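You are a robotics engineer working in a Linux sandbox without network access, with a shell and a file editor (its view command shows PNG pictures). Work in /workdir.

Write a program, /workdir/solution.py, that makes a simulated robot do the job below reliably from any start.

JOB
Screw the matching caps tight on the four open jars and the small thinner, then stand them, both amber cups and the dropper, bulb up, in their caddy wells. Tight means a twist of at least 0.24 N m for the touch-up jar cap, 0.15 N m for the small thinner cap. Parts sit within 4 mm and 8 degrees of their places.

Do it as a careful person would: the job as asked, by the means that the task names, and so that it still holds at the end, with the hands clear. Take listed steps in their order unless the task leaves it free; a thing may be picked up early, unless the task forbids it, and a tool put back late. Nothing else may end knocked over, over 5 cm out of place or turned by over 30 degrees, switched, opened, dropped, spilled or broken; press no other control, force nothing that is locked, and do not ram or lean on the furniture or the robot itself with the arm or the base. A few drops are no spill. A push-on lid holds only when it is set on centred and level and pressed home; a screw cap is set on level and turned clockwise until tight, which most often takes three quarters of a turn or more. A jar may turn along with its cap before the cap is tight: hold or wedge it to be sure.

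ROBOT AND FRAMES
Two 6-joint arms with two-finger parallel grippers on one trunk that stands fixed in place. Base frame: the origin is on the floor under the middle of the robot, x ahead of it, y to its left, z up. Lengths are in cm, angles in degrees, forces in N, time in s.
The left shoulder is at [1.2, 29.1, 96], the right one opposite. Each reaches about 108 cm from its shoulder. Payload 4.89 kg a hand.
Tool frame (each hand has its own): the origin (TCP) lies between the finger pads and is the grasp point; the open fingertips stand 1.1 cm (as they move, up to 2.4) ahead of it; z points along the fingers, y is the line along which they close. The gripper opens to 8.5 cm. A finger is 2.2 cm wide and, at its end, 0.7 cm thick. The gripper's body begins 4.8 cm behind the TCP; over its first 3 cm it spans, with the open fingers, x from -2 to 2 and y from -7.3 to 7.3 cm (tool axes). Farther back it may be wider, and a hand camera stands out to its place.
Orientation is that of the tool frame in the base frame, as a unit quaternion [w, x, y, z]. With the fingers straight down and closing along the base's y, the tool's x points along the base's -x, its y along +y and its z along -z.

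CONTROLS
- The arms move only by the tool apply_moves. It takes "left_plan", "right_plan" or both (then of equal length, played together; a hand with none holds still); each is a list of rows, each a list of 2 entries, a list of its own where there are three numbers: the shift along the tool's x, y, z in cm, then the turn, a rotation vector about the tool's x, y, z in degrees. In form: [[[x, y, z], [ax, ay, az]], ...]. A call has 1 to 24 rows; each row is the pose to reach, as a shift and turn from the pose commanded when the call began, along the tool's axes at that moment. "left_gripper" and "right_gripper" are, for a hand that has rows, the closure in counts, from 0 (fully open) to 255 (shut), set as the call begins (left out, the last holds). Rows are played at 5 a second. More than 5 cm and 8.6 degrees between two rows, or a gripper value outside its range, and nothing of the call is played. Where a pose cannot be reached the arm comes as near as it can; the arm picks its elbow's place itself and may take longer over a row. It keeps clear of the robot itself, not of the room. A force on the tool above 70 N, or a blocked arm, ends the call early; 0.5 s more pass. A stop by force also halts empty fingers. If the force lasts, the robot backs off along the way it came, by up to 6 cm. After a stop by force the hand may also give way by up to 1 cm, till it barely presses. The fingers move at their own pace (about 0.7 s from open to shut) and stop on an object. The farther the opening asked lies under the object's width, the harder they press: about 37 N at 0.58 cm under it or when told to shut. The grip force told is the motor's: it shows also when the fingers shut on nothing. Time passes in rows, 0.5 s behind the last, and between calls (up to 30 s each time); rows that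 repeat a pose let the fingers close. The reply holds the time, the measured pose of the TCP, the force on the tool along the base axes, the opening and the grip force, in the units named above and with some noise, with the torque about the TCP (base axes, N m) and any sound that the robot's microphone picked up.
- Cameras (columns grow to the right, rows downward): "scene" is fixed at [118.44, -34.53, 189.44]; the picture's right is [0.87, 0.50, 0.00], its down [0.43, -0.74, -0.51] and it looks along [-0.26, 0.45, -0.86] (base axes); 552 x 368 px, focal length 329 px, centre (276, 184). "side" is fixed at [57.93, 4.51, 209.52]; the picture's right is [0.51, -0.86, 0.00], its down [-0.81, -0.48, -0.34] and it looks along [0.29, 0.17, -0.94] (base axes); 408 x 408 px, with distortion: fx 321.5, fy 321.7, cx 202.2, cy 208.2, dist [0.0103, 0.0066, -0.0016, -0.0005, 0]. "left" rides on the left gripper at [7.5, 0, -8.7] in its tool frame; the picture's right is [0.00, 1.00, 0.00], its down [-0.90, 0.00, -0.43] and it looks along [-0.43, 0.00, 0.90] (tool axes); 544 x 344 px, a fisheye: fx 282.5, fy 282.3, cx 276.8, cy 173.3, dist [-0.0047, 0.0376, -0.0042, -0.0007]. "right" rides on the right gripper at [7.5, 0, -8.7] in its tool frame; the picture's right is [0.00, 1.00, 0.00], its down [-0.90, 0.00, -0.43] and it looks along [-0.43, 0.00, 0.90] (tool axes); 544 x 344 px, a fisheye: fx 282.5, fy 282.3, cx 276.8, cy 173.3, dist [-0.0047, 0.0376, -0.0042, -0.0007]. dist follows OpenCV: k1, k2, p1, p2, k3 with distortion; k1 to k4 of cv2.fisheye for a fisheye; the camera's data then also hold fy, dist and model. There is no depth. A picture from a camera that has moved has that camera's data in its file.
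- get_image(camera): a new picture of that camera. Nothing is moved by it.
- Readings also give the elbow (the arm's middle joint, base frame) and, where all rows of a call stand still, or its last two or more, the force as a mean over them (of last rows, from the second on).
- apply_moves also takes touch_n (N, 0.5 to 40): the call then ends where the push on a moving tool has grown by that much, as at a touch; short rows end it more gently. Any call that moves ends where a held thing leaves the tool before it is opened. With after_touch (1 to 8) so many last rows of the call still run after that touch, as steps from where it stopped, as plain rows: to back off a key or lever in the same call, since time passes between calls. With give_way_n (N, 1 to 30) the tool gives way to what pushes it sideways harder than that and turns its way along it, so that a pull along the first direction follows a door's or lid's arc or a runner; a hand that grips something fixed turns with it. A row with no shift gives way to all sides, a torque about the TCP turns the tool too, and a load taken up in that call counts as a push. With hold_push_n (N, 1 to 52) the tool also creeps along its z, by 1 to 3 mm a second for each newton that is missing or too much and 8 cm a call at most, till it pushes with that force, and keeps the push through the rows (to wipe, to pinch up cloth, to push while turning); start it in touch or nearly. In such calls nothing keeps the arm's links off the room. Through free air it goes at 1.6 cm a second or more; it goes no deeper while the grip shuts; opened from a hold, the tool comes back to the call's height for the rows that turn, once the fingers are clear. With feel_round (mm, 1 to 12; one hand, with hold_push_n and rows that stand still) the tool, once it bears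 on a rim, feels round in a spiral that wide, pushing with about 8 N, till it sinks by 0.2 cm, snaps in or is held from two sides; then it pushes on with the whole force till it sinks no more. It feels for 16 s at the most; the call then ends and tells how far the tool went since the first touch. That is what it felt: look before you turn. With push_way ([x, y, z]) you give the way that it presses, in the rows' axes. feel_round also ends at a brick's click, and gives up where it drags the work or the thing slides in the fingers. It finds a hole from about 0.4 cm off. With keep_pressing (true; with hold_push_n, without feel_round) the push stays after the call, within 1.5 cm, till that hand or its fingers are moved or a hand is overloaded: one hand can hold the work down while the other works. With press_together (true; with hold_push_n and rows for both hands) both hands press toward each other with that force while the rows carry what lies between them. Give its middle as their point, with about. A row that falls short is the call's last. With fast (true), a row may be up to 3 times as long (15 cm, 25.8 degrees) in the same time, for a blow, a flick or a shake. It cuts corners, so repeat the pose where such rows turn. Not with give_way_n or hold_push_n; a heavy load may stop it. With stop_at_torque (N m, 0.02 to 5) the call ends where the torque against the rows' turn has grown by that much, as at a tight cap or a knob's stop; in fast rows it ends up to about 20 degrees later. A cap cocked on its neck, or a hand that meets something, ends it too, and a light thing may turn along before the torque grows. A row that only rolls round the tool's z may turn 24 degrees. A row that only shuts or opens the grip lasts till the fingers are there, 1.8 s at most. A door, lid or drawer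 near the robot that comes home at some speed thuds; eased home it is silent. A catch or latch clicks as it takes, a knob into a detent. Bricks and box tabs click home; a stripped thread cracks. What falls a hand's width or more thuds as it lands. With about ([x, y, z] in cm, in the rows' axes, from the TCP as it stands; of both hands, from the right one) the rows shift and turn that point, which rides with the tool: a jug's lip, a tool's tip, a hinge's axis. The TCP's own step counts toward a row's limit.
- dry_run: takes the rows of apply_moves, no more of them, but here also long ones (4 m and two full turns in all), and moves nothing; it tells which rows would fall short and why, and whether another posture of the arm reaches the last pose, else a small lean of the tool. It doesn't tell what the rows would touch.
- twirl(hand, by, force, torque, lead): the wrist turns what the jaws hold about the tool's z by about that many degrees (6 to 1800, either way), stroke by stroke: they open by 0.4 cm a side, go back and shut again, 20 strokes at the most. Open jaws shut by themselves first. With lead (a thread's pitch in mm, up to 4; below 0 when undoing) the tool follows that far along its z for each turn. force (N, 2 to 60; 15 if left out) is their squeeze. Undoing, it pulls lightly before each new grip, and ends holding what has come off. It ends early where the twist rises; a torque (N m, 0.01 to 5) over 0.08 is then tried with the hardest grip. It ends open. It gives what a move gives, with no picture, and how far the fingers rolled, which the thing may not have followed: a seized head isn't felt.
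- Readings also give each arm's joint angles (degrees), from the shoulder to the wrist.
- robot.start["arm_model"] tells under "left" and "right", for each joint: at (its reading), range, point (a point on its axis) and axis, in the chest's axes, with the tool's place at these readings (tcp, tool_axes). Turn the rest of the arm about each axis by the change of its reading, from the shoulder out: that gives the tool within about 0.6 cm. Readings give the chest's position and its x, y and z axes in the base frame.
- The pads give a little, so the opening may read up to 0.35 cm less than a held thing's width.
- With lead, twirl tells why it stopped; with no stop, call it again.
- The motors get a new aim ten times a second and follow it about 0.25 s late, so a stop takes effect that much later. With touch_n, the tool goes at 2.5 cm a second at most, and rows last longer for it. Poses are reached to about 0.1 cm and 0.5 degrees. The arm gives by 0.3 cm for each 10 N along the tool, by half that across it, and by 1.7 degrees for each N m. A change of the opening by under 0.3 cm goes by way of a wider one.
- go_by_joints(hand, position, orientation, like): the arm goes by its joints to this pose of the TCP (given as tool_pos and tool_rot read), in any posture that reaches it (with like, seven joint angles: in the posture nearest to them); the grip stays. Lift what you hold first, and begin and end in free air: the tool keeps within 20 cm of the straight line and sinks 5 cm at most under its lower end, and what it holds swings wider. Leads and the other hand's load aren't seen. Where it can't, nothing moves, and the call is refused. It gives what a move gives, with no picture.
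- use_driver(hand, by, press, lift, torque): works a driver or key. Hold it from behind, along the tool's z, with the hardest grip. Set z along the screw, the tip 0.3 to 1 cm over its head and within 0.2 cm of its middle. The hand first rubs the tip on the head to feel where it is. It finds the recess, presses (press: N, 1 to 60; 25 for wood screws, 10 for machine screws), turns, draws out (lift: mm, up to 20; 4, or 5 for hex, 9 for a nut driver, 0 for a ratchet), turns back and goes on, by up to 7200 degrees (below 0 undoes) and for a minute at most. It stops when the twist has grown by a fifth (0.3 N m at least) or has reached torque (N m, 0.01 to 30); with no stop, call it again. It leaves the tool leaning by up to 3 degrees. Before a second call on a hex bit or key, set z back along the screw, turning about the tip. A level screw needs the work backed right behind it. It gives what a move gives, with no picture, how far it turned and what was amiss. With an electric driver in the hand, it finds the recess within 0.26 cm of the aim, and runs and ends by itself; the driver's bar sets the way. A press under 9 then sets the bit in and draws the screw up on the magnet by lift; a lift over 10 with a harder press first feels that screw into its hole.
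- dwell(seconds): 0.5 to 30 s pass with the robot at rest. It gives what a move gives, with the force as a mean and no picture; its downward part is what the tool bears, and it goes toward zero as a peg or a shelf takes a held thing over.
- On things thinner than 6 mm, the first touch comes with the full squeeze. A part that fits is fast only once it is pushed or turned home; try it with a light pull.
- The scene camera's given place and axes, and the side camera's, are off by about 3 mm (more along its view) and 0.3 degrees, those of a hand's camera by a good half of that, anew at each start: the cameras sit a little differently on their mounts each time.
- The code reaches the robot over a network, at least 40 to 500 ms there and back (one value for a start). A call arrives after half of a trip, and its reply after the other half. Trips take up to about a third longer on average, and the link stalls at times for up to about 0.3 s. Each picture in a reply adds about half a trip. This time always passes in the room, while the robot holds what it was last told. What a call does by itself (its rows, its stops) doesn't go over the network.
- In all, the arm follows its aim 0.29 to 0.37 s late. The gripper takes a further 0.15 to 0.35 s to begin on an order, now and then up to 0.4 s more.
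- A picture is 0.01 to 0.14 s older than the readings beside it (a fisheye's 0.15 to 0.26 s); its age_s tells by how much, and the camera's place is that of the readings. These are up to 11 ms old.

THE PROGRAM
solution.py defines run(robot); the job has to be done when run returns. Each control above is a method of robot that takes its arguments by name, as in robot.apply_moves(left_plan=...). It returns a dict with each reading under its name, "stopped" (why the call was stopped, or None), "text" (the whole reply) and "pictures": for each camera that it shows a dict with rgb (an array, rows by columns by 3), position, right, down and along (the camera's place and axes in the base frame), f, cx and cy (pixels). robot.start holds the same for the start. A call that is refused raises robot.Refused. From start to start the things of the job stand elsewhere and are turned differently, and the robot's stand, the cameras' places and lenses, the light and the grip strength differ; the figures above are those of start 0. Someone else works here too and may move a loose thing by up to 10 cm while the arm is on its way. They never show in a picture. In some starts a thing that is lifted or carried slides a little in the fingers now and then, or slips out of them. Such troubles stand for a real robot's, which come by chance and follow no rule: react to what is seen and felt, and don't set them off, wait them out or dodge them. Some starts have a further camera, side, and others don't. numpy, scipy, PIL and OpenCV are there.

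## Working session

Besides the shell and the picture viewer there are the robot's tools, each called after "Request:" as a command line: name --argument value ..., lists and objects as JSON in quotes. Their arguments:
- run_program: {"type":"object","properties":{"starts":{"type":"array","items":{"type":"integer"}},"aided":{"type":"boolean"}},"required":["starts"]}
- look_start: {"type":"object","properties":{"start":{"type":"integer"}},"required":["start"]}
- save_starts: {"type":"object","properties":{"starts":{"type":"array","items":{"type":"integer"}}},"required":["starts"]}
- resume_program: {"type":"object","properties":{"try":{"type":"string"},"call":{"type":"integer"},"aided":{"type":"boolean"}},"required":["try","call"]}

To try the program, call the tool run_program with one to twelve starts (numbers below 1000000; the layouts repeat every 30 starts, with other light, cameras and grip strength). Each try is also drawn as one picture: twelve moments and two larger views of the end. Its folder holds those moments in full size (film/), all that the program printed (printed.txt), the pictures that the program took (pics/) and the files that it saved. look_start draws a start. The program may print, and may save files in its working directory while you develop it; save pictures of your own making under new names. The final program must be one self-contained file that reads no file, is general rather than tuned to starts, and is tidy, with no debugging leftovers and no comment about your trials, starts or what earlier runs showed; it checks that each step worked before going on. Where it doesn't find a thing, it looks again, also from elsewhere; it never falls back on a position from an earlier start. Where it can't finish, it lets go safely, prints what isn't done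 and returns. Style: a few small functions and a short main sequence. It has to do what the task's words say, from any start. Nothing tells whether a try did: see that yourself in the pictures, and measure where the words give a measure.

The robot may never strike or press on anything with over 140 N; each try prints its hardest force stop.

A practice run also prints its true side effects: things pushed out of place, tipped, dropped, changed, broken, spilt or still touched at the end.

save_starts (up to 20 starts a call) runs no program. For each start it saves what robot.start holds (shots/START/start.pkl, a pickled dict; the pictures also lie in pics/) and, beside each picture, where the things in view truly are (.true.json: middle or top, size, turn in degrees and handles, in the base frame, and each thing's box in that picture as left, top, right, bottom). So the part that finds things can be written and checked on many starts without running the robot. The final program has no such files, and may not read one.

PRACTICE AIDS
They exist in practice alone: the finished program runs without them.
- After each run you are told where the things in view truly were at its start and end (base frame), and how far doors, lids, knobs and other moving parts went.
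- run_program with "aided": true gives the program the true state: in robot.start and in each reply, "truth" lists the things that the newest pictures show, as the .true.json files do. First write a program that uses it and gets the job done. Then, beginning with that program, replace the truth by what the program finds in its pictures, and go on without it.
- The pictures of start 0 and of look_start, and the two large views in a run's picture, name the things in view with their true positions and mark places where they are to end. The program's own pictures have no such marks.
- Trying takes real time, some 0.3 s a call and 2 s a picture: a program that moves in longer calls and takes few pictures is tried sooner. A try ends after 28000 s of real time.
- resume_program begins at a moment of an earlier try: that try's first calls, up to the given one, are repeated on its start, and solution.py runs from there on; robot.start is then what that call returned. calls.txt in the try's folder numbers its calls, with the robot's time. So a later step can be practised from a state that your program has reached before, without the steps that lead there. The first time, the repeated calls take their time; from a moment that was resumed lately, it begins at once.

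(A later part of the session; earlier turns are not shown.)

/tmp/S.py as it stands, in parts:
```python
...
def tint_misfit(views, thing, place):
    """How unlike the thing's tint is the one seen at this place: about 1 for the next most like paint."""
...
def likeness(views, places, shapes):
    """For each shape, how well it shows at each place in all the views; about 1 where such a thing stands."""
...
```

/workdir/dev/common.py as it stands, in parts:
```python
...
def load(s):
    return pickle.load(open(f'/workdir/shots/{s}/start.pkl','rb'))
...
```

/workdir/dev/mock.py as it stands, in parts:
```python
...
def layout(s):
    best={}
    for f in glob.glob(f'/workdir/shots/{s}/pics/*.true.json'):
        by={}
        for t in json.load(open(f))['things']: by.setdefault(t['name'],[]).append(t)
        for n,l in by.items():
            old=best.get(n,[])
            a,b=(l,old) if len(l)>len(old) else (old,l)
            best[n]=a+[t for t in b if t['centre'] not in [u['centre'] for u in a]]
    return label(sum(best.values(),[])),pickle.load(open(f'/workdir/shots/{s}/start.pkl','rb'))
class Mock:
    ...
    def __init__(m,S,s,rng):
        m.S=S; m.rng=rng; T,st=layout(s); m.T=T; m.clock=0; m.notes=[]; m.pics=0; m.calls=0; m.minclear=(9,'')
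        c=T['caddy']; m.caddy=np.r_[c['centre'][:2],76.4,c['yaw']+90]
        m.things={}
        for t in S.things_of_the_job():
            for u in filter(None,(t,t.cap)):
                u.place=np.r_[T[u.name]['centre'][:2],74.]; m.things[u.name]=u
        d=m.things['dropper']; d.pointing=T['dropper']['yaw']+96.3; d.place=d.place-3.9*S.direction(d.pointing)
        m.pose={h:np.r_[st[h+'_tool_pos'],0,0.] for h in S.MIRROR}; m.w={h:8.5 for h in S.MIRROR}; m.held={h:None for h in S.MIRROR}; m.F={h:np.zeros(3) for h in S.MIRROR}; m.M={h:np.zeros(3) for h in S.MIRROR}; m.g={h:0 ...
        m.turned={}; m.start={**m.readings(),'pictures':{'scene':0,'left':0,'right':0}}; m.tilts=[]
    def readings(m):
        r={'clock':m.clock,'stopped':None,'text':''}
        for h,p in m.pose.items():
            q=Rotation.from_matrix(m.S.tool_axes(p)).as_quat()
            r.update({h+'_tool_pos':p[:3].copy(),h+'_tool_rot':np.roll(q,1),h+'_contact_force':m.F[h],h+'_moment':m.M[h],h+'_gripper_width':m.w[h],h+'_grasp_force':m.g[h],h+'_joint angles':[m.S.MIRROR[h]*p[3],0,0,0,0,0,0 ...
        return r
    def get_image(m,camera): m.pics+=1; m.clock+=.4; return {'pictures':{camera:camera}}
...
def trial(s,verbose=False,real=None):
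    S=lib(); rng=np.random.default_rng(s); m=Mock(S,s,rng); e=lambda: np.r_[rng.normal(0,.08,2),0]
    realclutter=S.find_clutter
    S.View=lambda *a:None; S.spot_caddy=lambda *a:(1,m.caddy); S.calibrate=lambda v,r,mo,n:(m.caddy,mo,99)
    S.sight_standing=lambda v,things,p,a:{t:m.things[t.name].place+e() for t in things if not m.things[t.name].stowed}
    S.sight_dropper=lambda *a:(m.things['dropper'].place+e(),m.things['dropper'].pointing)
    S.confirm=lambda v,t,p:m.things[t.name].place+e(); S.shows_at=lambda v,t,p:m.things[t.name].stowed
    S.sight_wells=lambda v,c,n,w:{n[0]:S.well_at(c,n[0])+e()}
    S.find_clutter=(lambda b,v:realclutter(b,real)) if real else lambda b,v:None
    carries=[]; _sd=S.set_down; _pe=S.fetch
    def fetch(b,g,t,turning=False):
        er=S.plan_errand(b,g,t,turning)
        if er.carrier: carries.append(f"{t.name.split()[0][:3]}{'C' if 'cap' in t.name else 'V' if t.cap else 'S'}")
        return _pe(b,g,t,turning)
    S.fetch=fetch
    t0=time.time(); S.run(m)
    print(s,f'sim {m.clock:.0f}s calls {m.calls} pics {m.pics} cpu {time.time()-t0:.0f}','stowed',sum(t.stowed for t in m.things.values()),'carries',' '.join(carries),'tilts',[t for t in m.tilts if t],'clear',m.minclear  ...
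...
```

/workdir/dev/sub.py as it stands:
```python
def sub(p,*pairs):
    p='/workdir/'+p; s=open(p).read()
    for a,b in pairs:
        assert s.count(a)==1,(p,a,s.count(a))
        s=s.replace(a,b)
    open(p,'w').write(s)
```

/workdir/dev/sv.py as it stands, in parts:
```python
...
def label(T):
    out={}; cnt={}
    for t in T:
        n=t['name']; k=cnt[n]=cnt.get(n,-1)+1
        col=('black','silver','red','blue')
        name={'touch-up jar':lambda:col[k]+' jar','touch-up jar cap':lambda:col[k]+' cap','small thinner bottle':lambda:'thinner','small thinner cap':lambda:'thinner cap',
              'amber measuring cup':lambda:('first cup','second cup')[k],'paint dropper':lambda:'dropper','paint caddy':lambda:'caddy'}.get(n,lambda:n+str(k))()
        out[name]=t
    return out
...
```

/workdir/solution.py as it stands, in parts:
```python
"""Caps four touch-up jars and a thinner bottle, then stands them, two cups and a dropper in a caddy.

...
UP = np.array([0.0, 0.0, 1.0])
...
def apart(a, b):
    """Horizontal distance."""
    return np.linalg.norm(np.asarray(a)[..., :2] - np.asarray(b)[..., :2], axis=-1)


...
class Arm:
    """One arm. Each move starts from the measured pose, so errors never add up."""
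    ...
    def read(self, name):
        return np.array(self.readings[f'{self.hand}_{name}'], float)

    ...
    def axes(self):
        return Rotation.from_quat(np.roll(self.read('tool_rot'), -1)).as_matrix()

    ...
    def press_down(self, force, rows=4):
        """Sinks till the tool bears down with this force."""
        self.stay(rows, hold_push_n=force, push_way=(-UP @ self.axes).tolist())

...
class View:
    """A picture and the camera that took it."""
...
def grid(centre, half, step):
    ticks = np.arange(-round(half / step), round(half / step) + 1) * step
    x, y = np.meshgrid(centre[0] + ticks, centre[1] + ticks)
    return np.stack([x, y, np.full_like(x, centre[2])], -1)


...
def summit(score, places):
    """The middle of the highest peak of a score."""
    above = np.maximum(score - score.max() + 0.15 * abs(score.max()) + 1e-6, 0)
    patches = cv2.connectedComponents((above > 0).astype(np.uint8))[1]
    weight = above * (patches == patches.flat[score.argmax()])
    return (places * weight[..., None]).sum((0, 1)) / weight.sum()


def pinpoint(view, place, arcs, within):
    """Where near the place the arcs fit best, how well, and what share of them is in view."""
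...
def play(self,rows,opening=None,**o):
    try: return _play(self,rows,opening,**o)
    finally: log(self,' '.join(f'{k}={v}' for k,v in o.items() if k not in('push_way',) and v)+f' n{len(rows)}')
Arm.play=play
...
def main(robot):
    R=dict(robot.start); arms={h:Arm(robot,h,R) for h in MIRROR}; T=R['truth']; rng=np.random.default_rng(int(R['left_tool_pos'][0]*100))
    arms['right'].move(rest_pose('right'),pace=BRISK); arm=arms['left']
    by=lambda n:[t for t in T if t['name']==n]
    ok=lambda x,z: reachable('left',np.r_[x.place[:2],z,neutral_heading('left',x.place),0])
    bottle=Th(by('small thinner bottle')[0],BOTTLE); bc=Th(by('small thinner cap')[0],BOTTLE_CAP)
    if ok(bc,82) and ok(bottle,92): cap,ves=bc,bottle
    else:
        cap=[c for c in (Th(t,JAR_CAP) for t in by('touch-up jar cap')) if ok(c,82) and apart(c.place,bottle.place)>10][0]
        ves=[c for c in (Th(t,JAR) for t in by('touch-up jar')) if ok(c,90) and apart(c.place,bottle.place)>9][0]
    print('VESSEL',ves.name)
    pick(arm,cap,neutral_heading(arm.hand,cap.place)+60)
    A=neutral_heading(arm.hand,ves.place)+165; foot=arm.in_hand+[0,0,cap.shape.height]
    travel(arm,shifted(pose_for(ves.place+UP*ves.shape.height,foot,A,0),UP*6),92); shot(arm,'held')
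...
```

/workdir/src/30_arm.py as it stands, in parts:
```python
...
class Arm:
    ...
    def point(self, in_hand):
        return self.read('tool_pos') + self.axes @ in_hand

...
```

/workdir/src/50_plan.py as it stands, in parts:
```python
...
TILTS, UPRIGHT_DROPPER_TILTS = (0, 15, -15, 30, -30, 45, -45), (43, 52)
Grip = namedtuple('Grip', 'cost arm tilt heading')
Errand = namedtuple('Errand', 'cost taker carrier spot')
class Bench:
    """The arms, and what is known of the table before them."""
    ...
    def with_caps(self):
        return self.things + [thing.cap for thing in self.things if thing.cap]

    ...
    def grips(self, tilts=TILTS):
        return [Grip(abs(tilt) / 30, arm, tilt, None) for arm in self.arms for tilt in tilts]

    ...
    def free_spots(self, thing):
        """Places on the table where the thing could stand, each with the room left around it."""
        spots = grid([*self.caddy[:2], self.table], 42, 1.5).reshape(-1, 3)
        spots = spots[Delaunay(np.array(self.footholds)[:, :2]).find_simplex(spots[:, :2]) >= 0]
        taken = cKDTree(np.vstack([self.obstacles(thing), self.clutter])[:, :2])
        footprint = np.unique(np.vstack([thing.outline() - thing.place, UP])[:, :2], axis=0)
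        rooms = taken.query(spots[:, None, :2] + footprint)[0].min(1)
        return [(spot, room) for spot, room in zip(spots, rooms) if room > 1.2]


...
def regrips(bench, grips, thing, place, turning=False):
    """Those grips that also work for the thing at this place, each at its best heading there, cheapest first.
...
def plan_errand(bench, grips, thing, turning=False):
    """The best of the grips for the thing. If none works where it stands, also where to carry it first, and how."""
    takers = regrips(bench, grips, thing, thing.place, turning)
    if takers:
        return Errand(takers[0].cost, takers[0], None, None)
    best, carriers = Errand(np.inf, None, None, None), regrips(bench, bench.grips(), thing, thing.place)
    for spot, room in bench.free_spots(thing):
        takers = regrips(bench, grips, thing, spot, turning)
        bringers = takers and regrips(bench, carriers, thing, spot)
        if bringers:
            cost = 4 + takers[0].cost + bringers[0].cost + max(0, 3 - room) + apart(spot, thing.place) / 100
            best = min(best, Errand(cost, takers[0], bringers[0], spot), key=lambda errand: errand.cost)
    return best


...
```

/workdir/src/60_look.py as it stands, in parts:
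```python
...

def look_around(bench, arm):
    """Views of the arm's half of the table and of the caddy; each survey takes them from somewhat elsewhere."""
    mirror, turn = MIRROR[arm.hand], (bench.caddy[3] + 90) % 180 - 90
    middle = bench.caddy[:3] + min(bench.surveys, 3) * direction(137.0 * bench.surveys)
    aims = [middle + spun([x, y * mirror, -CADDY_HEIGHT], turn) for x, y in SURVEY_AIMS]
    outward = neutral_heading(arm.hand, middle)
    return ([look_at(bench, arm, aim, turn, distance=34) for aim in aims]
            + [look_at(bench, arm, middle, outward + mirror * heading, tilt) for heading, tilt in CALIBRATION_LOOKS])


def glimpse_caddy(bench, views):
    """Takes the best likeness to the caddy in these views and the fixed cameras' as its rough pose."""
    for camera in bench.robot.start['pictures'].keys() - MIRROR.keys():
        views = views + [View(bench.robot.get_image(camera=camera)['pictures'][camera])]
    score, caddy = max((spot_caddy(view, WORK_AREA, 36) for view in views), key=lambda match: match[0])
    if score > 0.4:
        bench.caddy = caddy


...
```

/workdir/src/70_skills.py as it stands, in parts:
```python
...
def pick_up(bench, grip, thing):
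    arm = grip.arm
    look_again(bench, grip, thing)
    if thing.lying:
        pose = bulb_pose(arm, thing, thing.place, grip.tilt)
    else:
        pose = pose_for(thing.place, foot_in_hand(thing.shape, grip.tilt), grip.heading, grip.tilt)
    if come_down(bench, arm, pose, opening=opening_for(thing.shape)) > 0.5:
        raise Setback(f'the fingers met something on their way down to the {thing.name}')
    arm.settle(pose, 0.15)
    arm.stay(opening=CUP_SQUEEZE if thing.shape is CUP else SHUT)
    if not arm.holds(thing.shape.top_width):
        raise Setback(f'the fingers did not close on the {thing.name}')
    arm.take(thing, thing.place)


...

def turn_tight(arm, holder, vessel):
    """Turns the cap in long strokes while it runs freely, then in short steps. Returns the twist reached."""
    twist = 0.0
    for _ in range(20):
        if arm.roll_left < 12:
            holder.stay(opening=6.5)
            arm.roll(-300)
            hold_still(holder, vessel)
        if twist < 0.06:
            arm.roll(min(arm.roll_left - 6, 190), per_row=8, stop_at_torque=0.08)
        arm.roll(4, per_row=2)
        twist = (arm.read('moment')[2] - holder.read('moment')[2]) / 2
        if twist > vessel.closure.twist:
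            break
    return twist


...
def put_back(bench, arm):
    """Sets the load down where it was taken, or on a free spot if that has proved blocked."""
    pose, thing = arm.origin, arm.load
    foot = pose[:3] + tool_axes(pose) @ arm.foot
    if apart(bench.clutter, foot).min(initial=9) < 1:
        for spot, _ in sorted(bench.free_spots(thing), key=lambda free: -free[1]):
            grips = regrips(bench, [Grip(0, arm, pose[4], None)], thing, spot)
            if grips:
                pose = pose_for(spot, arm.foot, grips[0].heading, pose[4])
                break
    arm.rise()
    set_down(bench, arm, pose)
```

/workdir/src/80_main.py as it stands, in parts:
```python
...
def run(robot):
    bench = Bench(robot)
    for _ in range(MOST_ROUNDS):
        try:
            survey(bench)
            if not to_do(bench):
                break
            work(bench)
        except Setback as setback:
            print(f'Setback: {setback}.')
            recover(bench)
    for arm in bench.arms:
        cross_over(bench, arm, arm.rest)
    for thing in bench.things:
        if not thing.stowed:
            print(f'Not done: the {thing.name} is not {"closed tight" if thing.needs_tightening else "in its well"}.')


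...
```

```bash
ls /tmp/bash_jobs.1000/ed49bbf620bc; cat /tmp/m1.txt /tmp/m2.txt | cut -c1-300 | uniq -c | head -60; ps aux | grep mock.py | head
```

```text
pid
rc
stderr
stdout
waiter
      1 1 sim 850s calls 328 pics 67 cpu 19 stowed 8 carries thiV blaV redV silV tilts [15, 30, 15, -36] clear 0.35 0 []
      1 3 sim 911s calls 345 pics 69 cpu 23 stowed 8 carries redV redC silV thiC bluC droS tilts [-15, 15, 30, -30, -45, 15, 15] clear 0.94 0 []
      1 9 sim 795s calls 307 pics 65 cpu 39 stowed 8 carries bluC droS tilts [15, -45] clear 0.63 0 []
      1 16 sim 767s calls 300 pics 64 cpu 49 stowed 8 carries silV tilts [-36] clear 0.88 0 []
      1 28 sim 732s calls 288 pics 63 cpu 16 stowed 8 carries  tilts [-45] clear 0.79 0 []
      1 13 sim 971s calls 365 pics 71 cpu 21 stowed 8 carries blaC thiV thiC silC bluC redC firS droS tilts [15, 15, -15, -45, 15, 30, -15, -30, -45] clear 0.43 0 []
      1 25 sim 858s calls 330 pics 67 cpu 83 stowed 8 carries redV bluC blaV droS tilts [-45] clear 0.97 0 []
      1 27 sim 883s calls 338 pics 68 cpu 18 stowed 8 carries silV blaC bluV thiC droS tilts [15, 15, 30, -45, 15] clear 0.8 0 []
      1 20 sim 848s calls 326 pics 67 cpu 56 stowed 8 carries redC silV bluV droS tilts [-15, -30, -45] clear 0.79 0 []
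      1 21 sim 865s calls 330 pics 67 cpu 32 stowed 8 carries redC silV blaC droS tilts [15, 45, 15, -45] clear 0.69 0 []
      1 10 sim 876s calls 336 pics 68 cpu 112 stowed 8 carries blaV redV bluC silC droS tilts [-45] clear 0.94 0 []
      1 11 sim 780s calls 304 pics 65 cpu 43 stowed 8 carries bluC blaC tilts [30, 15, 15, -36] clear 0.93 0 []
      1 12 sim 810s calls 314 pics 66 cpu 102 stowed 8 carries thiC silV bluV tilts [-15, -45] clear 0.94 0 []
      1 14 sim 850s calls 326 pics 67 cpu 195 stowed 8 carries redC bluV thiC blaC tilts [-15, -15, -45] clear 0.48 0 []
      1 15 sim 789s calls 308 pics 65 cpu 45 stowed 8 carries redV silV tilts [15, 30, -45] clear 0.88 0 []
      1 16 sim 767s calls 300 pics 64 cpu 92 stowed 8 carries silV tilts [-36] clear 0.88 0 []
      1 17 sim 827s calls 320 pics 66 cpu 51 stowed 8 carries blaC redC thiC tilts [15, -36] clear 0.79 0 []
      1 2 sim 729s calls 287 pics 63 cpu 22 stowed 8 carries  tilts [15, -45] clear 0.54 0 []
      1 4 sim 896s calls 343 pics 68 cpu 23 stowed 8 carries redV silV bluC thiC blaC tilts [15, 15, 30, -45, 15, 15, 15, 15] clear 0.8 0 []
      1 5 sim 874s calls 334 pics 67 cpu 45 stowed 8 carries thiC redV bluC droS tilts [-45] clear 0.67 0 []
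      1 7 sim 864s calls 330 pics 67 cpu 55 stowed 8 carries redC blaC bluC thiC tilts [-30, -15, 15, -36, -15, 15, 15] clear 0.52 0 []
      1 8 sim 864s calls 332 pics 67 cpu 105 stowed 8 carries thiC blaC silC bluC tilts [15, -15, -45] clear 0.78 0 []
agent     4787  0.0  0.0   4320  2632 ?        S    22:14   0:00 grep mock.py
```

```bash
cd /workdir && python3 - <<'EOF'
import sys; sys.path.insert(0,'dev')
from sub import sub
sub('src/50_plan.py',
('''        """Places on the table where the thing could stand, each with the room left around it."""''','''        """Places on the table where the thing could stand, each with a cost for want of room; cheapest first."""'''),
('''        return [(spot, room) for spot, room in zip(spots, rooms) if room > 1.2]
''','''        costs = np.maximum(0, 3 - rooms) + apart(spots, thing.place) / 100
        return [(costs[index], spots[index]) for index in costs.argsort() if rooms[index] > 1.2]
'''),
('''    for spot, room in bench.free_spots(thing):
        takers = regrips(bench, grips, thing, spot, turning)
        bringers = takers and regrips(bench, carriers, thing, spot)
        if bringers:
            cost = 4 + takers[0].cost + bringers[0].cost + max(0, 3 - room) + apart(spot, thing.place) / 100
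            best = min(best, Errand(cost, takers[0], bringers[0], spot), key=lambda errand: errand.cost)
    return best
''','''    for crowding, spot in bench.free_spots(thing) if grips and carriers else ():
        if DETOUR + crowding + grips[0].cost + carriers[0].cost + 0.1 > best.cost:
            break
        takers = regrips(bench, grips, thing, spot, turning)
        bringers = takers and regrips(bench, carriers, thing, spot)
        if bringers:
            errand = Errand(DETOUR + crowding + takers[0].cost + bringers[0].cost, takers[0], bringers[0], spot)
            best = min(best, errand, key=lambda errand: errand.cost)
    return best
'''),
("Grip = namedtuple(","DETOUR = 4      # the cost of carrying a thing elsewhere first\nGrip = namedtuple("))
sub('src/70_skills.py',
('''        for spot, _ in sorted(bench.free_spots(thing), key=lambda free: -free[1]):''','''        thing.place = foot
        for _, spot in bench.free_spots(thing):'''))
EOF
cat > dev/hook.py <<'EOF'


# ---- development logging
import sys, pickle, time, traceback
np.set_printoptions(suppress=True, linewidth=250, precision=2)
_N=[0]; _SEEN={}; _B=[None]
def _short(n): return n.replace('touch-up ','').replace('small thinner','thi').replace('amber measuring ','').replace('paint ','')
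def _log(arm,tag):
    r=arm.readings; h=arm.hand; p=arm.pose
    extra=[l[:160] for l in r['text'].split('\n') if l and not l.startswith(('clock','left_','right_','chest','stopped','left joints allow','right joints allow'))]
    T=[(_short(t['name']),t['centre'],t.get('yaw'),t.get('tilt')) for t in r.get('truth') or [] if apart(t['centre'],p)<6 and 'caddy' not in t['name']]
    rel=''
    if arm.load and r.get('truth'):
        c=[np.array(t['centre']) for t in r['truth'] if 'caddy' not in t['name']]
        if c:
            c=min(c,key=lambda c:np.linalg.norm(c-p[:3])); rel=f'rel{((c-p[:3])@arm.axes).round(1)}'
    print(f"t{r['clock']} {h[0]} {tag} p{p} F{r[h+'_contact_force']} M{r[h+'_moment']} w{arm.opening} g{r[h+'_grasp_force']}",rel,(r['stopped'] or '')[:130],extra or '',str(T).replace("'",'').replace(',',''))
_play=Arm.play
def _logged_play(self,rows,opening=None,**o):
    try: return _play(self,rows,opening,**o)
    finally: _log(self,' '.join(f'{k}={v}' for k,v in o.items() if k not in('push_way',) and v)+(f' open={opening:.1f}' if opening is not None else '')+f' n{len(rows)}')
Arm.play=_logged_play
def _view(self):
    r=self.robot.get_image(camera=self.hand); _N[0]+=1; who=[f.name for f in traceback.extract_stack()]
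    tag=next((w for w in ('look_around','look_again','stow') if w in who),'x')
    b=_B[0]
    pickle.dump({'pic':r['pictures'][self.hand],'cam':self.hand,'truth':r.get('truth'),'pose':self.pose,'axes':self.axes,'mount':self.mount,'caddy':b.caddy,'load':self.load and self.load.name,'foot':self.foot,
                 'things':[(t.name,t.place,t.stowed,t.cap is not None) for t in b.with_caps()]},open(f'shot_{_N[0]:03d}_{tag}.pkl','wb'))
    print('SHOT',_N[0],tag); _SEEN['truth']=r.get('truth')
    return View(r['pictures'][self.hand],self.mount)
Arm.view=_view
def _err(place):
    T=_SEEN.get('truth')
    if place is None or not T: return None
    t=min(T,key=lambda t:apart(t['centre'],place)); return _short(t['name']),(place[:2]-t['centre'][:2]).round(2)
def _wrap(name,after=None,before=None):
    f=globals()[name]
    def g(*a,**k):
        if before: print('>>',name,before(*a,**k))
        t0=time.process_time(); out=f(*a,**k)
        if after: print('<<',name,after(out,*a,**k),f'cpu{time.process_time()-t0:.1f}')
        return out
    globals()[name]=g
_g=lambda g:g and f'{g.arm.hand} tilt {g.tilt:.0f} head {g.heading:.0f} cost {g.cost:.1f}'
_wrap('close',before=lambda b,t:t.name); _wrap('stow',before=lambda b,t:t.name); _wrap('tighten',before=lambda b,a,t:t.name)
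_wrap('pick_up',before=lambda b,g,t:(t.name,_g(g))); _wrap('set_down',before=lambda b,a,p:(a.load.name,p))
_wrap('home_in',before=lambda b,g,m,**k:(g.arm.load.name,_g(g),m,g.arm.foot),after=lambda *a,**k:'home')
_wrap('dab',after=lambda o,a,p,f:f'sunk {o:.2f} at {a.point(a.foot)} lever {np.cross(UP,100*a.read("moment")-np.cross(a.axes@a.foot,a.read("contact_force")))[:2]/max(a.read("contact_force")[2],1)}')
_wrap('turn_tight',after=lambda o,*a:o)
_wrap('confirm',after=lambda o,v,t,p,*a:(t.name,p,o,_err(o),round(pinpoint(v,p,t.shape.arcs,2.0)[1]/t.shape.usual_score,2),round(tint_misfit([v],t,p if o is None else o),2)))
_wrap('sight_dropper',after=lambda o,*a:o)
def _sa(v,t,p):
    P=grid(p,.8,.1); s=likeness(v,P,[t.shape])[t.shape]; return round(float(s.max()),2),round(tint_misfit(v,t,summit(s,P)),2),(summit(s,P)-p)[:2]
_wrap('shows_at',after=lambda o,v,t,p:(t.name,bool(o),_sa(v,t,p)))
_wrap('calibrate',after=lambda o,v,r,m,n:(r,o))
_wrap('glimpse_caddy',after=lambda o,b,v:b.caddy)
_wrap('survey',after=lambda o,b:[(t.name,None if t.place is None else t.place[:2],t.stowed) for t in b.with_caps()])
_init=Bench.__init__
def _binit(self,robot): _init(self,robot); _B[0]=self
Bench.__init__=_binit
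_run=run
def run(robot):
    out=sys.stdout; sys.stdout=open('log.txt','w',buffering=1); pickle.dump(robot.start,open('start.pkl','wb'))
    try: _run(robot)
    except Exception: print('CRASH',traceback.format_exc())
    finally:
        sys.stdout=out; L=open('log.txt').read().split('\n')
        for l in L:
            if l.startswith(('Setback','Not done','CRASH')): print(l[:150])
        print('clock',_B[0].arms[0].readings['clock'],'surveys',_B[0].surveys,'dabs',sum(l.startswith('<< dab') for l in L),'twists',[l.split()[2][:4] for l in L if l.startswith('<< turn_tight')])
EOF
cat > dev/build.sh <<'EOF'
#!/bin/bash
cd /workdir; cat src/*.py > solution.py; [ "$1" = dev ] && cat dev/hook.py >> solution.py; python3 -m py_compile solution.py && wc -l solution.py; rm -rf __pycache__
EOF
chmod +x dev/build.sh; dev/build.sh dev; timeout 300 python3 dev/mock.py "[14,8]" | cut -c1-250
```

```text
1224 solution.py
14 sim 849s calls 326 pics 67 cpu 8 stowed 8 carries redC bluV thiC blaC tilts [-15, -15, -45] clear 0.48 0 []
8 sim 864s calls 332 pics 67 cpu 7 stowed 8 carries thiC blaC silC bluC tilts [15, -15, -45] clear 0.78 0 []
```

Request:
run_program --starts '[0,1,3,4,9,13]' --aided true

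```text
start 0: the program ran to its end; ended at 1097 s after 549 calls; force stops 0; side effects: none; picture: runs/012_start0/film.png
truly, at the start (base frame, cm): paint caddy middle [89.8, 9.4, 75.2], turned -106.0 degrees; touch-up jar middle [94.7, 25.2, 76.4], turned -163.0 degrees; touch-up jar middle [88.0, 25.8, 76.4], turned 25.0 degrees; touch-up jar middle [85.3, -15.2, 76.4], turned -3.0 degrees; touch-up jar middle [76.0, 12.2, 76.4], turned -122.0 degrees; small thinner bottle middle [80.2, 26.6, 78.8], turned -35.0 degrees; amber measuring cup middle [86.9, -31.1, 75.9], turned 4.0 degrees; amber measuring cup middle [94.2, -20.0, 75.9], turned 39.0 degrees; paint dropper middle [78.5, -1.8, 74.5], turned -5.0 degrees; touch-up jar cap middle [78.6, -13.5, 74.8], turned -173.0 degrees; touch-up jar cap middle [79.8, -31.0, 74.8], turned -87.0 degrees; touch-up jar cap middle [80.4, -23.3, 74.8], turned -118.0 degrees; touch-up jar cap middle [93.5, -29.3, 74.8], turned 145.0 degrees; small thinner cap middle [92.9, -8.4, 74.8], turned -13.0 degrees
truly, at the end (base frame, cm): paint caddy middle [89.8, 9.4, 75.2], turned -106.0 degrees; touch-up jar middle [89.5, 16.9, 77.0], turned 42.0 degrees; touch-up jar middle [88.1, 12.2, 77.0], turned 24.0 degrees; touch-up jar middle [86.9, 7.6, 77.0], turned 89.0 degrees; touch-up jar middle [85.5, 3.1, 77.0], turned 20.0 degrees; small thinner bottle middle [94.5, 15.1, 79.4], turned 102.0 degrees; amber measuring cup middle [92.9, 9.9, 76.5], turned 43.0 degrees; amber measuring cup middle [91.4, 4.6, 76.5], turned 53.0 degrees; paint dropper middle [89.8, 0.3, 79.9], turned 42.0 degrees; touch-up jar cap middle [89.5, 16.9, 78.9], turned 69.0 degrees; touch-up jar cap middle [88.1, 12.2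, 79.0], turned 3.0 degrees; touch-up jar cap middle [86.9, 7.6, 78.9], turned 49.0 degrees; touch-up jar cap middle [85.5, 3.1, 79.0], turned 36.0 degrees; small thinner cap middle [94.5, 15.1, 83.7], turned 160.0 degrees; art brush middle [104.0, 7.0, 74.5], turned -82.0 degrees; paint stirrer middle [101.4, 35.4, 74.2], turned -92.0 degrees
truly, parts that move: airbrush trigger slides from 0 (shut) to 4 (open) mm: -0 at the start, -0 to -0 on the way, -0 at the end; kitchen scale tare button slides from 0 (shut) to 2 (open) mm: -0 at the start, -0 to -0 on the way, -0 at the end
Setback: the fingers did not close on the thinner cap.
Setback: the blue jar is not where it was.
Setback: the blue jar is not where it was.
CRASH Traceback (most recent call last):
clock 1096.8 surveys 5 dabs 26 twists ['0.78', '0.26', '0.47', '0.41', '0.42']

start 1: the program ran to its end; ended at 930 s after 464 calls; force stops 0; side effects: none; picture: runs/012_start1/film.png
truly, at the start (base frame, cm): paint caddy middle [74.9, 0.3, 75.2], turned -136.0 degrees; touch-up jar middle [101.6, 17.0, 76.4], turned -161.0 degrees; touch-up jar middle [83.3, 17.1, 76.4], turned 120.0 degrees; touch-up jar middle [96.6, 11.0, 76.4], turned 165.0 degrees; touch-up jar middle [88.9, 21.0, 76.4], turned 125.0 degrees; small thinner bottle middle [91.4, 6.2, 78.8], turned -53.0 degrees; amber measuring cup middle [67.6, -15.3, 75.9], turned -96.0 degrees; amber measuring cup middle [62.6, -22.1, 75.9], turned -135.0 degrees; paint dropper middle [68.4, 6.9, 74.5], turned -50.0 degrees; touch-up jar cap middle [77.3, -12.0, 74.8], turned 73.0 degrees; touch-up jar cap middle [53.7, -19.0, 74.8], turned -42.0 degrees; touch-up jar cap middle [59.1, -4.8, 74.8], turned -125.0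 degrees; touch-up jar cap middle [64.1, -9.1, 74.8], turned 80.0 degrees; small thinner cap middle [59.1, -13.1, 74.8], turned 26.0 degrees; kitchen scale tare button middle [74.8, -33.8, 75.9], slid to -0.0 (shut 0.0, open 0.2); left model wing middle [71.6, -24.9, 74.7], turned -135.0 degrees
truly, at the end (base frame, cm): paint caddy middle [74.9, 0.3, 75.2], turned -136.0 degrees; touch-up jar middle [78.3, 7.0, 77.0], turned 26.0 degrees; touch-up jar middle [74.9, 3.6, 77.0], turned -63.0 degrees; touch-up jar middle [71.5, 0.3, 77.0], turned -147.0 degrees; touch-up jar middle [68.0, -2.9, 77.0], turned -130.0 degrees; small thinner bottle middle [81.8, 3.1, 79.4], turned 89.0 degrees; amber measuring cup middle [77.7, -1.1, 76.5], turned -54.0 degrees; amber measuring cup middle [73.8, -4.8, 76.5], turned -122.0 degrees; paint dropper middle [70.9, -7.6, 79.9], turned -5.0 degrees; touch-up jar cap middle [78.3, 7.0, 78.9], turned -9.0 degrees; touch-up jar cap middle [74.9, 3.6, 79.0], turned -141.0 degrees; touch-up jar cap middle [71.5, 0.3, 78.9], turned 9.0 degrees; touch-up jar cap middle [68.0, -2.9, 79.0], turned 1.0 degrees; small thinner cap middle [81.8, 3.1, 83.7], turned -135.0 degrees; left model wing middle [71.6, -24.9, 74.7], turned -135.0 degrees; art brush middle [92.6, -4.9, 74.5], turned -127.0 degrees
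truly, parts that move: kitchen scale tare button slides from 0 (shut) to 2 (open) mm: -0 at the start, -0 to -0 on the way, -0 at the end
Setback: the red jar is not to be seen.
CRASH Traceback (most recent call last):
clock 929.6 surveys 3 dabs 28 twists ['0.25', '0.39', '0.39', '0.41', '0.38']

start 3: the program ran to its end; ended at 1337 s after 698 calls; force stops 0; side effects: none; picture: runs/012_start3/film.png
truly, at the start (base frame, cm): paint caddy middle [89.0, 15.7, 75.2], turned -101.0 degrees; touch-up jar middle [80.5, 46.4, 76.4], turned -107.0 degrees; touch-up jar middle [83.2, 31.9, 76.4], turned -26.0 degrees; touch-up jar middle [83.2, 39.8, 76.4], turned 39.0 degrees; touch-up jar middle [96.8, 44.6, 76.4], turned 47.0 degrees; small thinner bottle middle [90.2, 36.0, 78.8], turned 141.0 degrees; amber measuring cup middle [81.5, 0.1, 75.9], turned 116.0 degrees; amber measuring cup middle [91.3, -8.6, 75.9], turned -81.0 degrees; paint dropper middle [78.5, 13.2, 74.5], turned -5.0 degrees; touch-up jar cap middle [80.5, -8.4, 74.8], turned -2.0 degrees; touch-up jar cap middle [79.8, -16.6, 74.8], turned -117.0 degrees; touch-up jar cap middle [91.6, 0.9, 74.8], turned -162.0 degrees; touch-up jar cap middle [93.1, -18.4, 74.8], turned 172.0 degrees; small thinner cap middle [87.0, -17.2, 74.8], turned 72.0 degrees
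truly, at the end (base frame, cm): paint caddy middle [89.0, 15.7, 75.2], turned -101.0 degrees; touch-up jar middle [88.1, 23.3, 77.0], turned 86.0 degrees; touch-up jar middle [87.2, 18.5, 77.0], turned 106.0 degrees; touch-up jar middle [83.2, 39.8, 76.4], turned 39.0 degrees; touch-up jar middle [85.3, 9.1, 77.0], turned -177.0 degrees; small thinner bottle middle [93.0, 21.9, 79.4], turned -83.0 degrees; amber measuring cup middle [90.8, 11.1, 76.5], turned 154.0 degrees; amber measuring cup middle [91.9, 16.4, 76.5], turned -111.0 degrees; paint dropper middle [90.1, 7.2, 79.9], turned 45.0 degrees; touch-up jar cap middle [88.1, 23.3, 78.9], turned -35.0 degrees; touch-up jar cap middle [87.2, 18.5, 79.0], turned 96.0 degrees; touch-up jar cap middle [91.6, 0.9, 74.8], turned -162.0 degrees; touch-up jar cap middle [85.3, 9.1, 79.0], turned 28.0 degrees; small thinner cap middle [93.0, 21.9, 83.7], turned -140.0 degrees
truly, parts that move: kitchen scale tare button slides from 0 (shut) to 2 (open) mm: -0 at the start, -0 to -0 on the way, -0 at the end
Setback: the red jar is not where it was.
Setback: the red jar is not where it was.
Setback: the red jar is not where it was.
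Setback: the blue jar is not to be seen.
Setback: the red jar is not where it was.
Setback: the blue jar is not where it was.
Setback: the dropper is not to be seen.
Setback: the dropper is not to be seen.
Setback: the dropper is not to be seen.
Setback: the dropper is not to be seen.
Not done: the dropper is not in its well.
Not done: the red jar is not closed tight.
clock 1337.0 surveys 12 dabs 16 twists ['0.40', '0.25', '0.47', '0.44']

start 4: the program ran to its end; ended at 1164 s after 591 calls; force stops 0; side effects: none; picture: runs/012_start4/film.png
truly, at the start (base frame, cm): paint caddy middle [90.3, 4.8, 75.2], turned -94.0 degrees; touch-up jar middle [84.6, 31.9, 76.4], turned -103.0 degrees; touch-up jar middle [92.8, 19.6, 76.4], turned 96.0 degrees; touch-up jar middle [78.5, 16.1, 76.4], turned 49.0 degrees; touch-up jar middle [78.0, 25.5, 76.4], turned -63.0 degrees; small thinner bottle middle [86.2, 22.3, 78.8], turned -131.0 degrees; amber measuring cup middle [94.7, -16.1, 75.9], turned -79.0 degrees; amber measuring cup middle [90.1, -25.4, 75.9], turned 14.0 degrees; paint dropper middle [78.5, 3.2, 74.5], turned -5.0 degrees; touch-up jar cap middle [85.5, -16.9, 74.8], turned -175.0 degrees; touch-up jar cap middle [79.2, -10.3, 74.8], turned -77.0 degrees; touch-up jar cap middle [78.4, -16.4, 74.8], turned -160.0 degrees; touch-up jar cap middle [89.2, -9.3, 74.8], turned 89.0 degrees; small thinner cap middle [79.2, -26.0, 74.8], turned -86.0 degrees
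truly, at the end (base frame, cm): paint caddy middle [90.3, 4.8, 75.2], turned -94.0 degrees; touch-up jar middle [88.4, 12.3, 77.0], turned 4.0 degrees; touch-up jar middle [88.0, 7.4, 77.0], turned -115.0 degrees; touch-up jar middle [78.5, 16.1, 76.4], turned 49.0 degrees; touch-up jar middle [87.5, -2.1, 77.0], turned 78.0 degrees; small thinner bottle middle [93.6, 11.5, 79.4], turned 4.0 degrees; amber measuring cup middle [93.1, 5.8, 76.5], turned -96.0 degrees; amber measuring cup middle [92.8, 0.4, 76.5], turned 30.0 degrees; paint dropper middle [92.5, -3.7, 79.9], turned 38.0 degrees; touch-up jar cap middle [88.4, 12.3, 78.9], turned -51.0 degrees; touch-up jar cap middle [88.0, 7.4, 79.0], turned -158.0 degrees; touch-up jar cap middle [78.4, -16.4, 74.8], turned -160.0 degrees; touch-up jar cap middle [87.5, -2.1, 79.0], turned -77.0 degrees; small thinner cap middle [93.6, 11.5, 83.7], turned 174.0 degrees
truly, parts that move: kitchen scale tare button slides from 0 (shut) to 2 (open) mm: -0 at the start, -0 to -0 on the way, -0 at the end
Setback: the red jar is not where it was.
Setback: the red jar is not where it was.
Setback: the red jar is not where it was.
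Setback: the red jar is not where it was.
Setback: the dropper is not to be seen.
Setback: the dropper is not to be seen.
Not done: the red jar is not closed tight.
clock 1163.7 surveys 8 dabs 17 twists ['0.42', '0.40', '0.57', '0.25']

start 9: the program ran to its end; ended at 1413 s after 613 calls; force stops 0; side effects: none; picture: runs/012_start9/film.png
truly, at the start (base frame, cm): paint caddy middle [78.9, 9.3, 75.2], turned -101.0 degrees; touch-up jar middle [67.0, 34.9, 76.4], turned 110.0 degrees; touch-up jar middle [74.0, 37.8, 76.4], turned -125.0 degrees; touch-up jar middle [67.1, 19.4, 76.4], turned -144.0 degrees; touch-up jar middle [77.2, 26.6, 76.4], turned -158.0 degrees; small thinner bottle middle [86.8, 32.3, 78.8], turned 1.0 degrees; amber measuring cup middle [84.1, -8.0, 75.9], turned 66.0 degrees; amber measuring cup middle [82.5, -15.5, 75.9], turned -108.0 degrees; paint dropper middle [68.5, 8.2, 74.5], turned -5.0 degrees; touch-up jar cap middle [73.2, -12.1, 74.8], turned -99.0 degrees; touch-up jar cap middle [76.4, -5.2, 74.8], turned 6.0 degrees; touch-up jar cap middle [82.2, -22.6, 74.8], turned 109.0 degrees; touch-up jar cap middle [75.3, -20.3, 74.8], turned -46.0 degrees; small thinner cap middle [66.8, -17.0, 74.8], turned -165.0 degrees; left model wing middle [93.2, -12.0, 74.7], turned -90.0 degrees; kitchen scale tare button middle [101.8, -16.1, 75.9], slid to -0.0 (shut 0.0, open 0.2)
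truly, at the end (base frame, cm): paint caddy middle [79.0, 9.3, 75.2], turned -101.0 degrees; touch-up jar middle [78.1, 16.9, 77.0], turned 170.0 degrees; touch-up jar middle [77.1, 12.0, 77.0], turned -45.0 degrees; touch-up jar middle [76.2, 7.3, 77.0], turned -93.0 degrees; touch-up jar middle [75.2, 2.7, 77.0], turned -31.0 degrees; small thinner bottle middle [83.2, 15.7, 79.4], turned 128.0 degrees; amber measuring cup middle [80.8, 4.6, 76.5], turned 75.0 degrees; amber measuring cup middle [82.1, 10.0, 76.5], turned -73.0 degrees; paint dropper middle [80.2, 0.6, 79.9], turned 44.0 degrees; touch-up jar cap middle [78.1, 16.9, 78.9], turned 52.0 degrees; touch-up jar cap middle [77.1, 12.0, 79.0], turned -126.0 degrees; touch-up jar cap middle [76.2, 7.3, 78.9], turned -38.0 degrees; touch-up jar cap middle [75.2, 2.7, 79.0], turned 133.0 degrees; small thinner cap middle [83.2, 15.7, 83.7], turned 83.0 degrees; art brush middle [94.0, 17.0, 74.5], turned -82.0 degrees; left model wing middle [93.2, -12.0, 74.7], turned -90.0 degrees
truly, parts that move: kitchen scale tare button slides from 0 (shut) to 2 (open) mm: -0 at the start, -0 to -0 on the way, -0 at the end
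Setback: the fingers did not close on the blue cap.
Setback: the first cup did not go home.
Setback: the fingers met something on their way down to the black jar.
Setback: the dropper is not to be seen.
Setback: the black jar did not go home.
CRASH Traceback (most recent call last):
clock 1412.5 surveys 7 dabs 24 twists ['0.44', '0.45', '0.53', '0.41', '0.24']

start 13: the program ran to its end; ended at 1456 s after 721 calls; force stops 0; side effects: none; picture: runs/012_start13/film.png
truly, at the start (base frame, cm): paint caddy middle [88.8, 13.0, 75.2], turned -90.0 degrees; touch-up jar middle [79.5, 28.2, 76.4], turned 108.0 degrees; touch-up jar middle [86.6, 29.3, 76.4], turned 66.0 degrees; touch-up jar middle [87.0, 39.7, 76.4], turned -108.0 degrees; touch-up jar middle [93.4, 35.6, 76.4], turned 100.0 degrees; small thinner bottle middle [95.5, 28.8, 78.8], turned 95.0 degrees; amber measuring cup middle [87.3, -2.1, 75.9], turned -121.0 degrees; amber measuring cup middle [101.9, 6.9, 75.9], turned 94.0 degrees; paint dropper middle [78.5, 13.2, 74.5], turned -5.0 degrees; touch-up jar cap middle [98.3, 17.1, 74.8], turned 29.0 degrees; touch-up jar cap middle [94.5, -12.8, 74.8], turned 74.0 degrees; touch-up jar cap middle [87.5, -13.8, 74.8], turned -69.0 degrees; touch-up jar cap middle [81.3, -16.1, 74.8], turned -23.0 degrees; small thinner cap middle [81.5, -9.6, 74.8], turned 9.0 degrees
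truly, at the end (base frame, cm): paint caddy middle [88.8, 13.0, 75.2], turned -90.0 degrees; touch-up jar middle [86.3, 20.2, 77.0], turned -166.0 degrees; touch-up jar middle [86.5, 15.4, 77.0], turned -161.0 degrees; touch-up jar middle [87.0, 39.7, 76.4], turned -108.0 degrees; touch-up jar middle [86.5, 5.6, 77.0], turned -123.0 degrees; small thinner bottle middle [91.8, 20.1, 79.4], turned -122.0 degrees; amber measuring cup middle [91.7, 8.9, 76.5], turned 23.0 degrees; amber measuring cup middle [91.7, 14.2, 76.5], turned 37.0 degrees; paint dropper middle [91.7, 4.5, 79.9], turned 29.0 degrees; touch-up jar cap middle [86.3, 20.2, 78.9], turned -170.0 degrees; touch-up jar cap middle [86.5, 15.4, 79.0], turned 62.0 degrees; touch-up jar cap middle [87.5, -13.8, 74.8], turned -69.0 degrees; touch-up jar cap middle [86.5, 5.6, 79.0], turned -123.0 degrees; small thinner cap middle [91.8, 20.1, 83.7], turned -34.0 degrees
truly, parts that move: kitchen scale tare button slides from 0 (shut) to 2 (open) mm: -0 at the start, -0 to -0 on the way, -0 at the end
Setback: the red jar is not where it was.
Setback: the red jar is not where it was.
Setback: the red jar is not where it was.
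Setback: the red jar is not where it was.
Setback: the thinner did not go home.
Setback: the dropper is not to be seen.
Setback: the dropper is not to be seen.
Setback: the dropper is not to be seen.
Setback: the dropper is not to be seen.
Not done: the dropper is not in its well.
Not done: the red jar is not closed tight.
clock 1455.6 surveys 11 dabs 19 twists ['0.37', '0.26', '0.39', '0.38']
```

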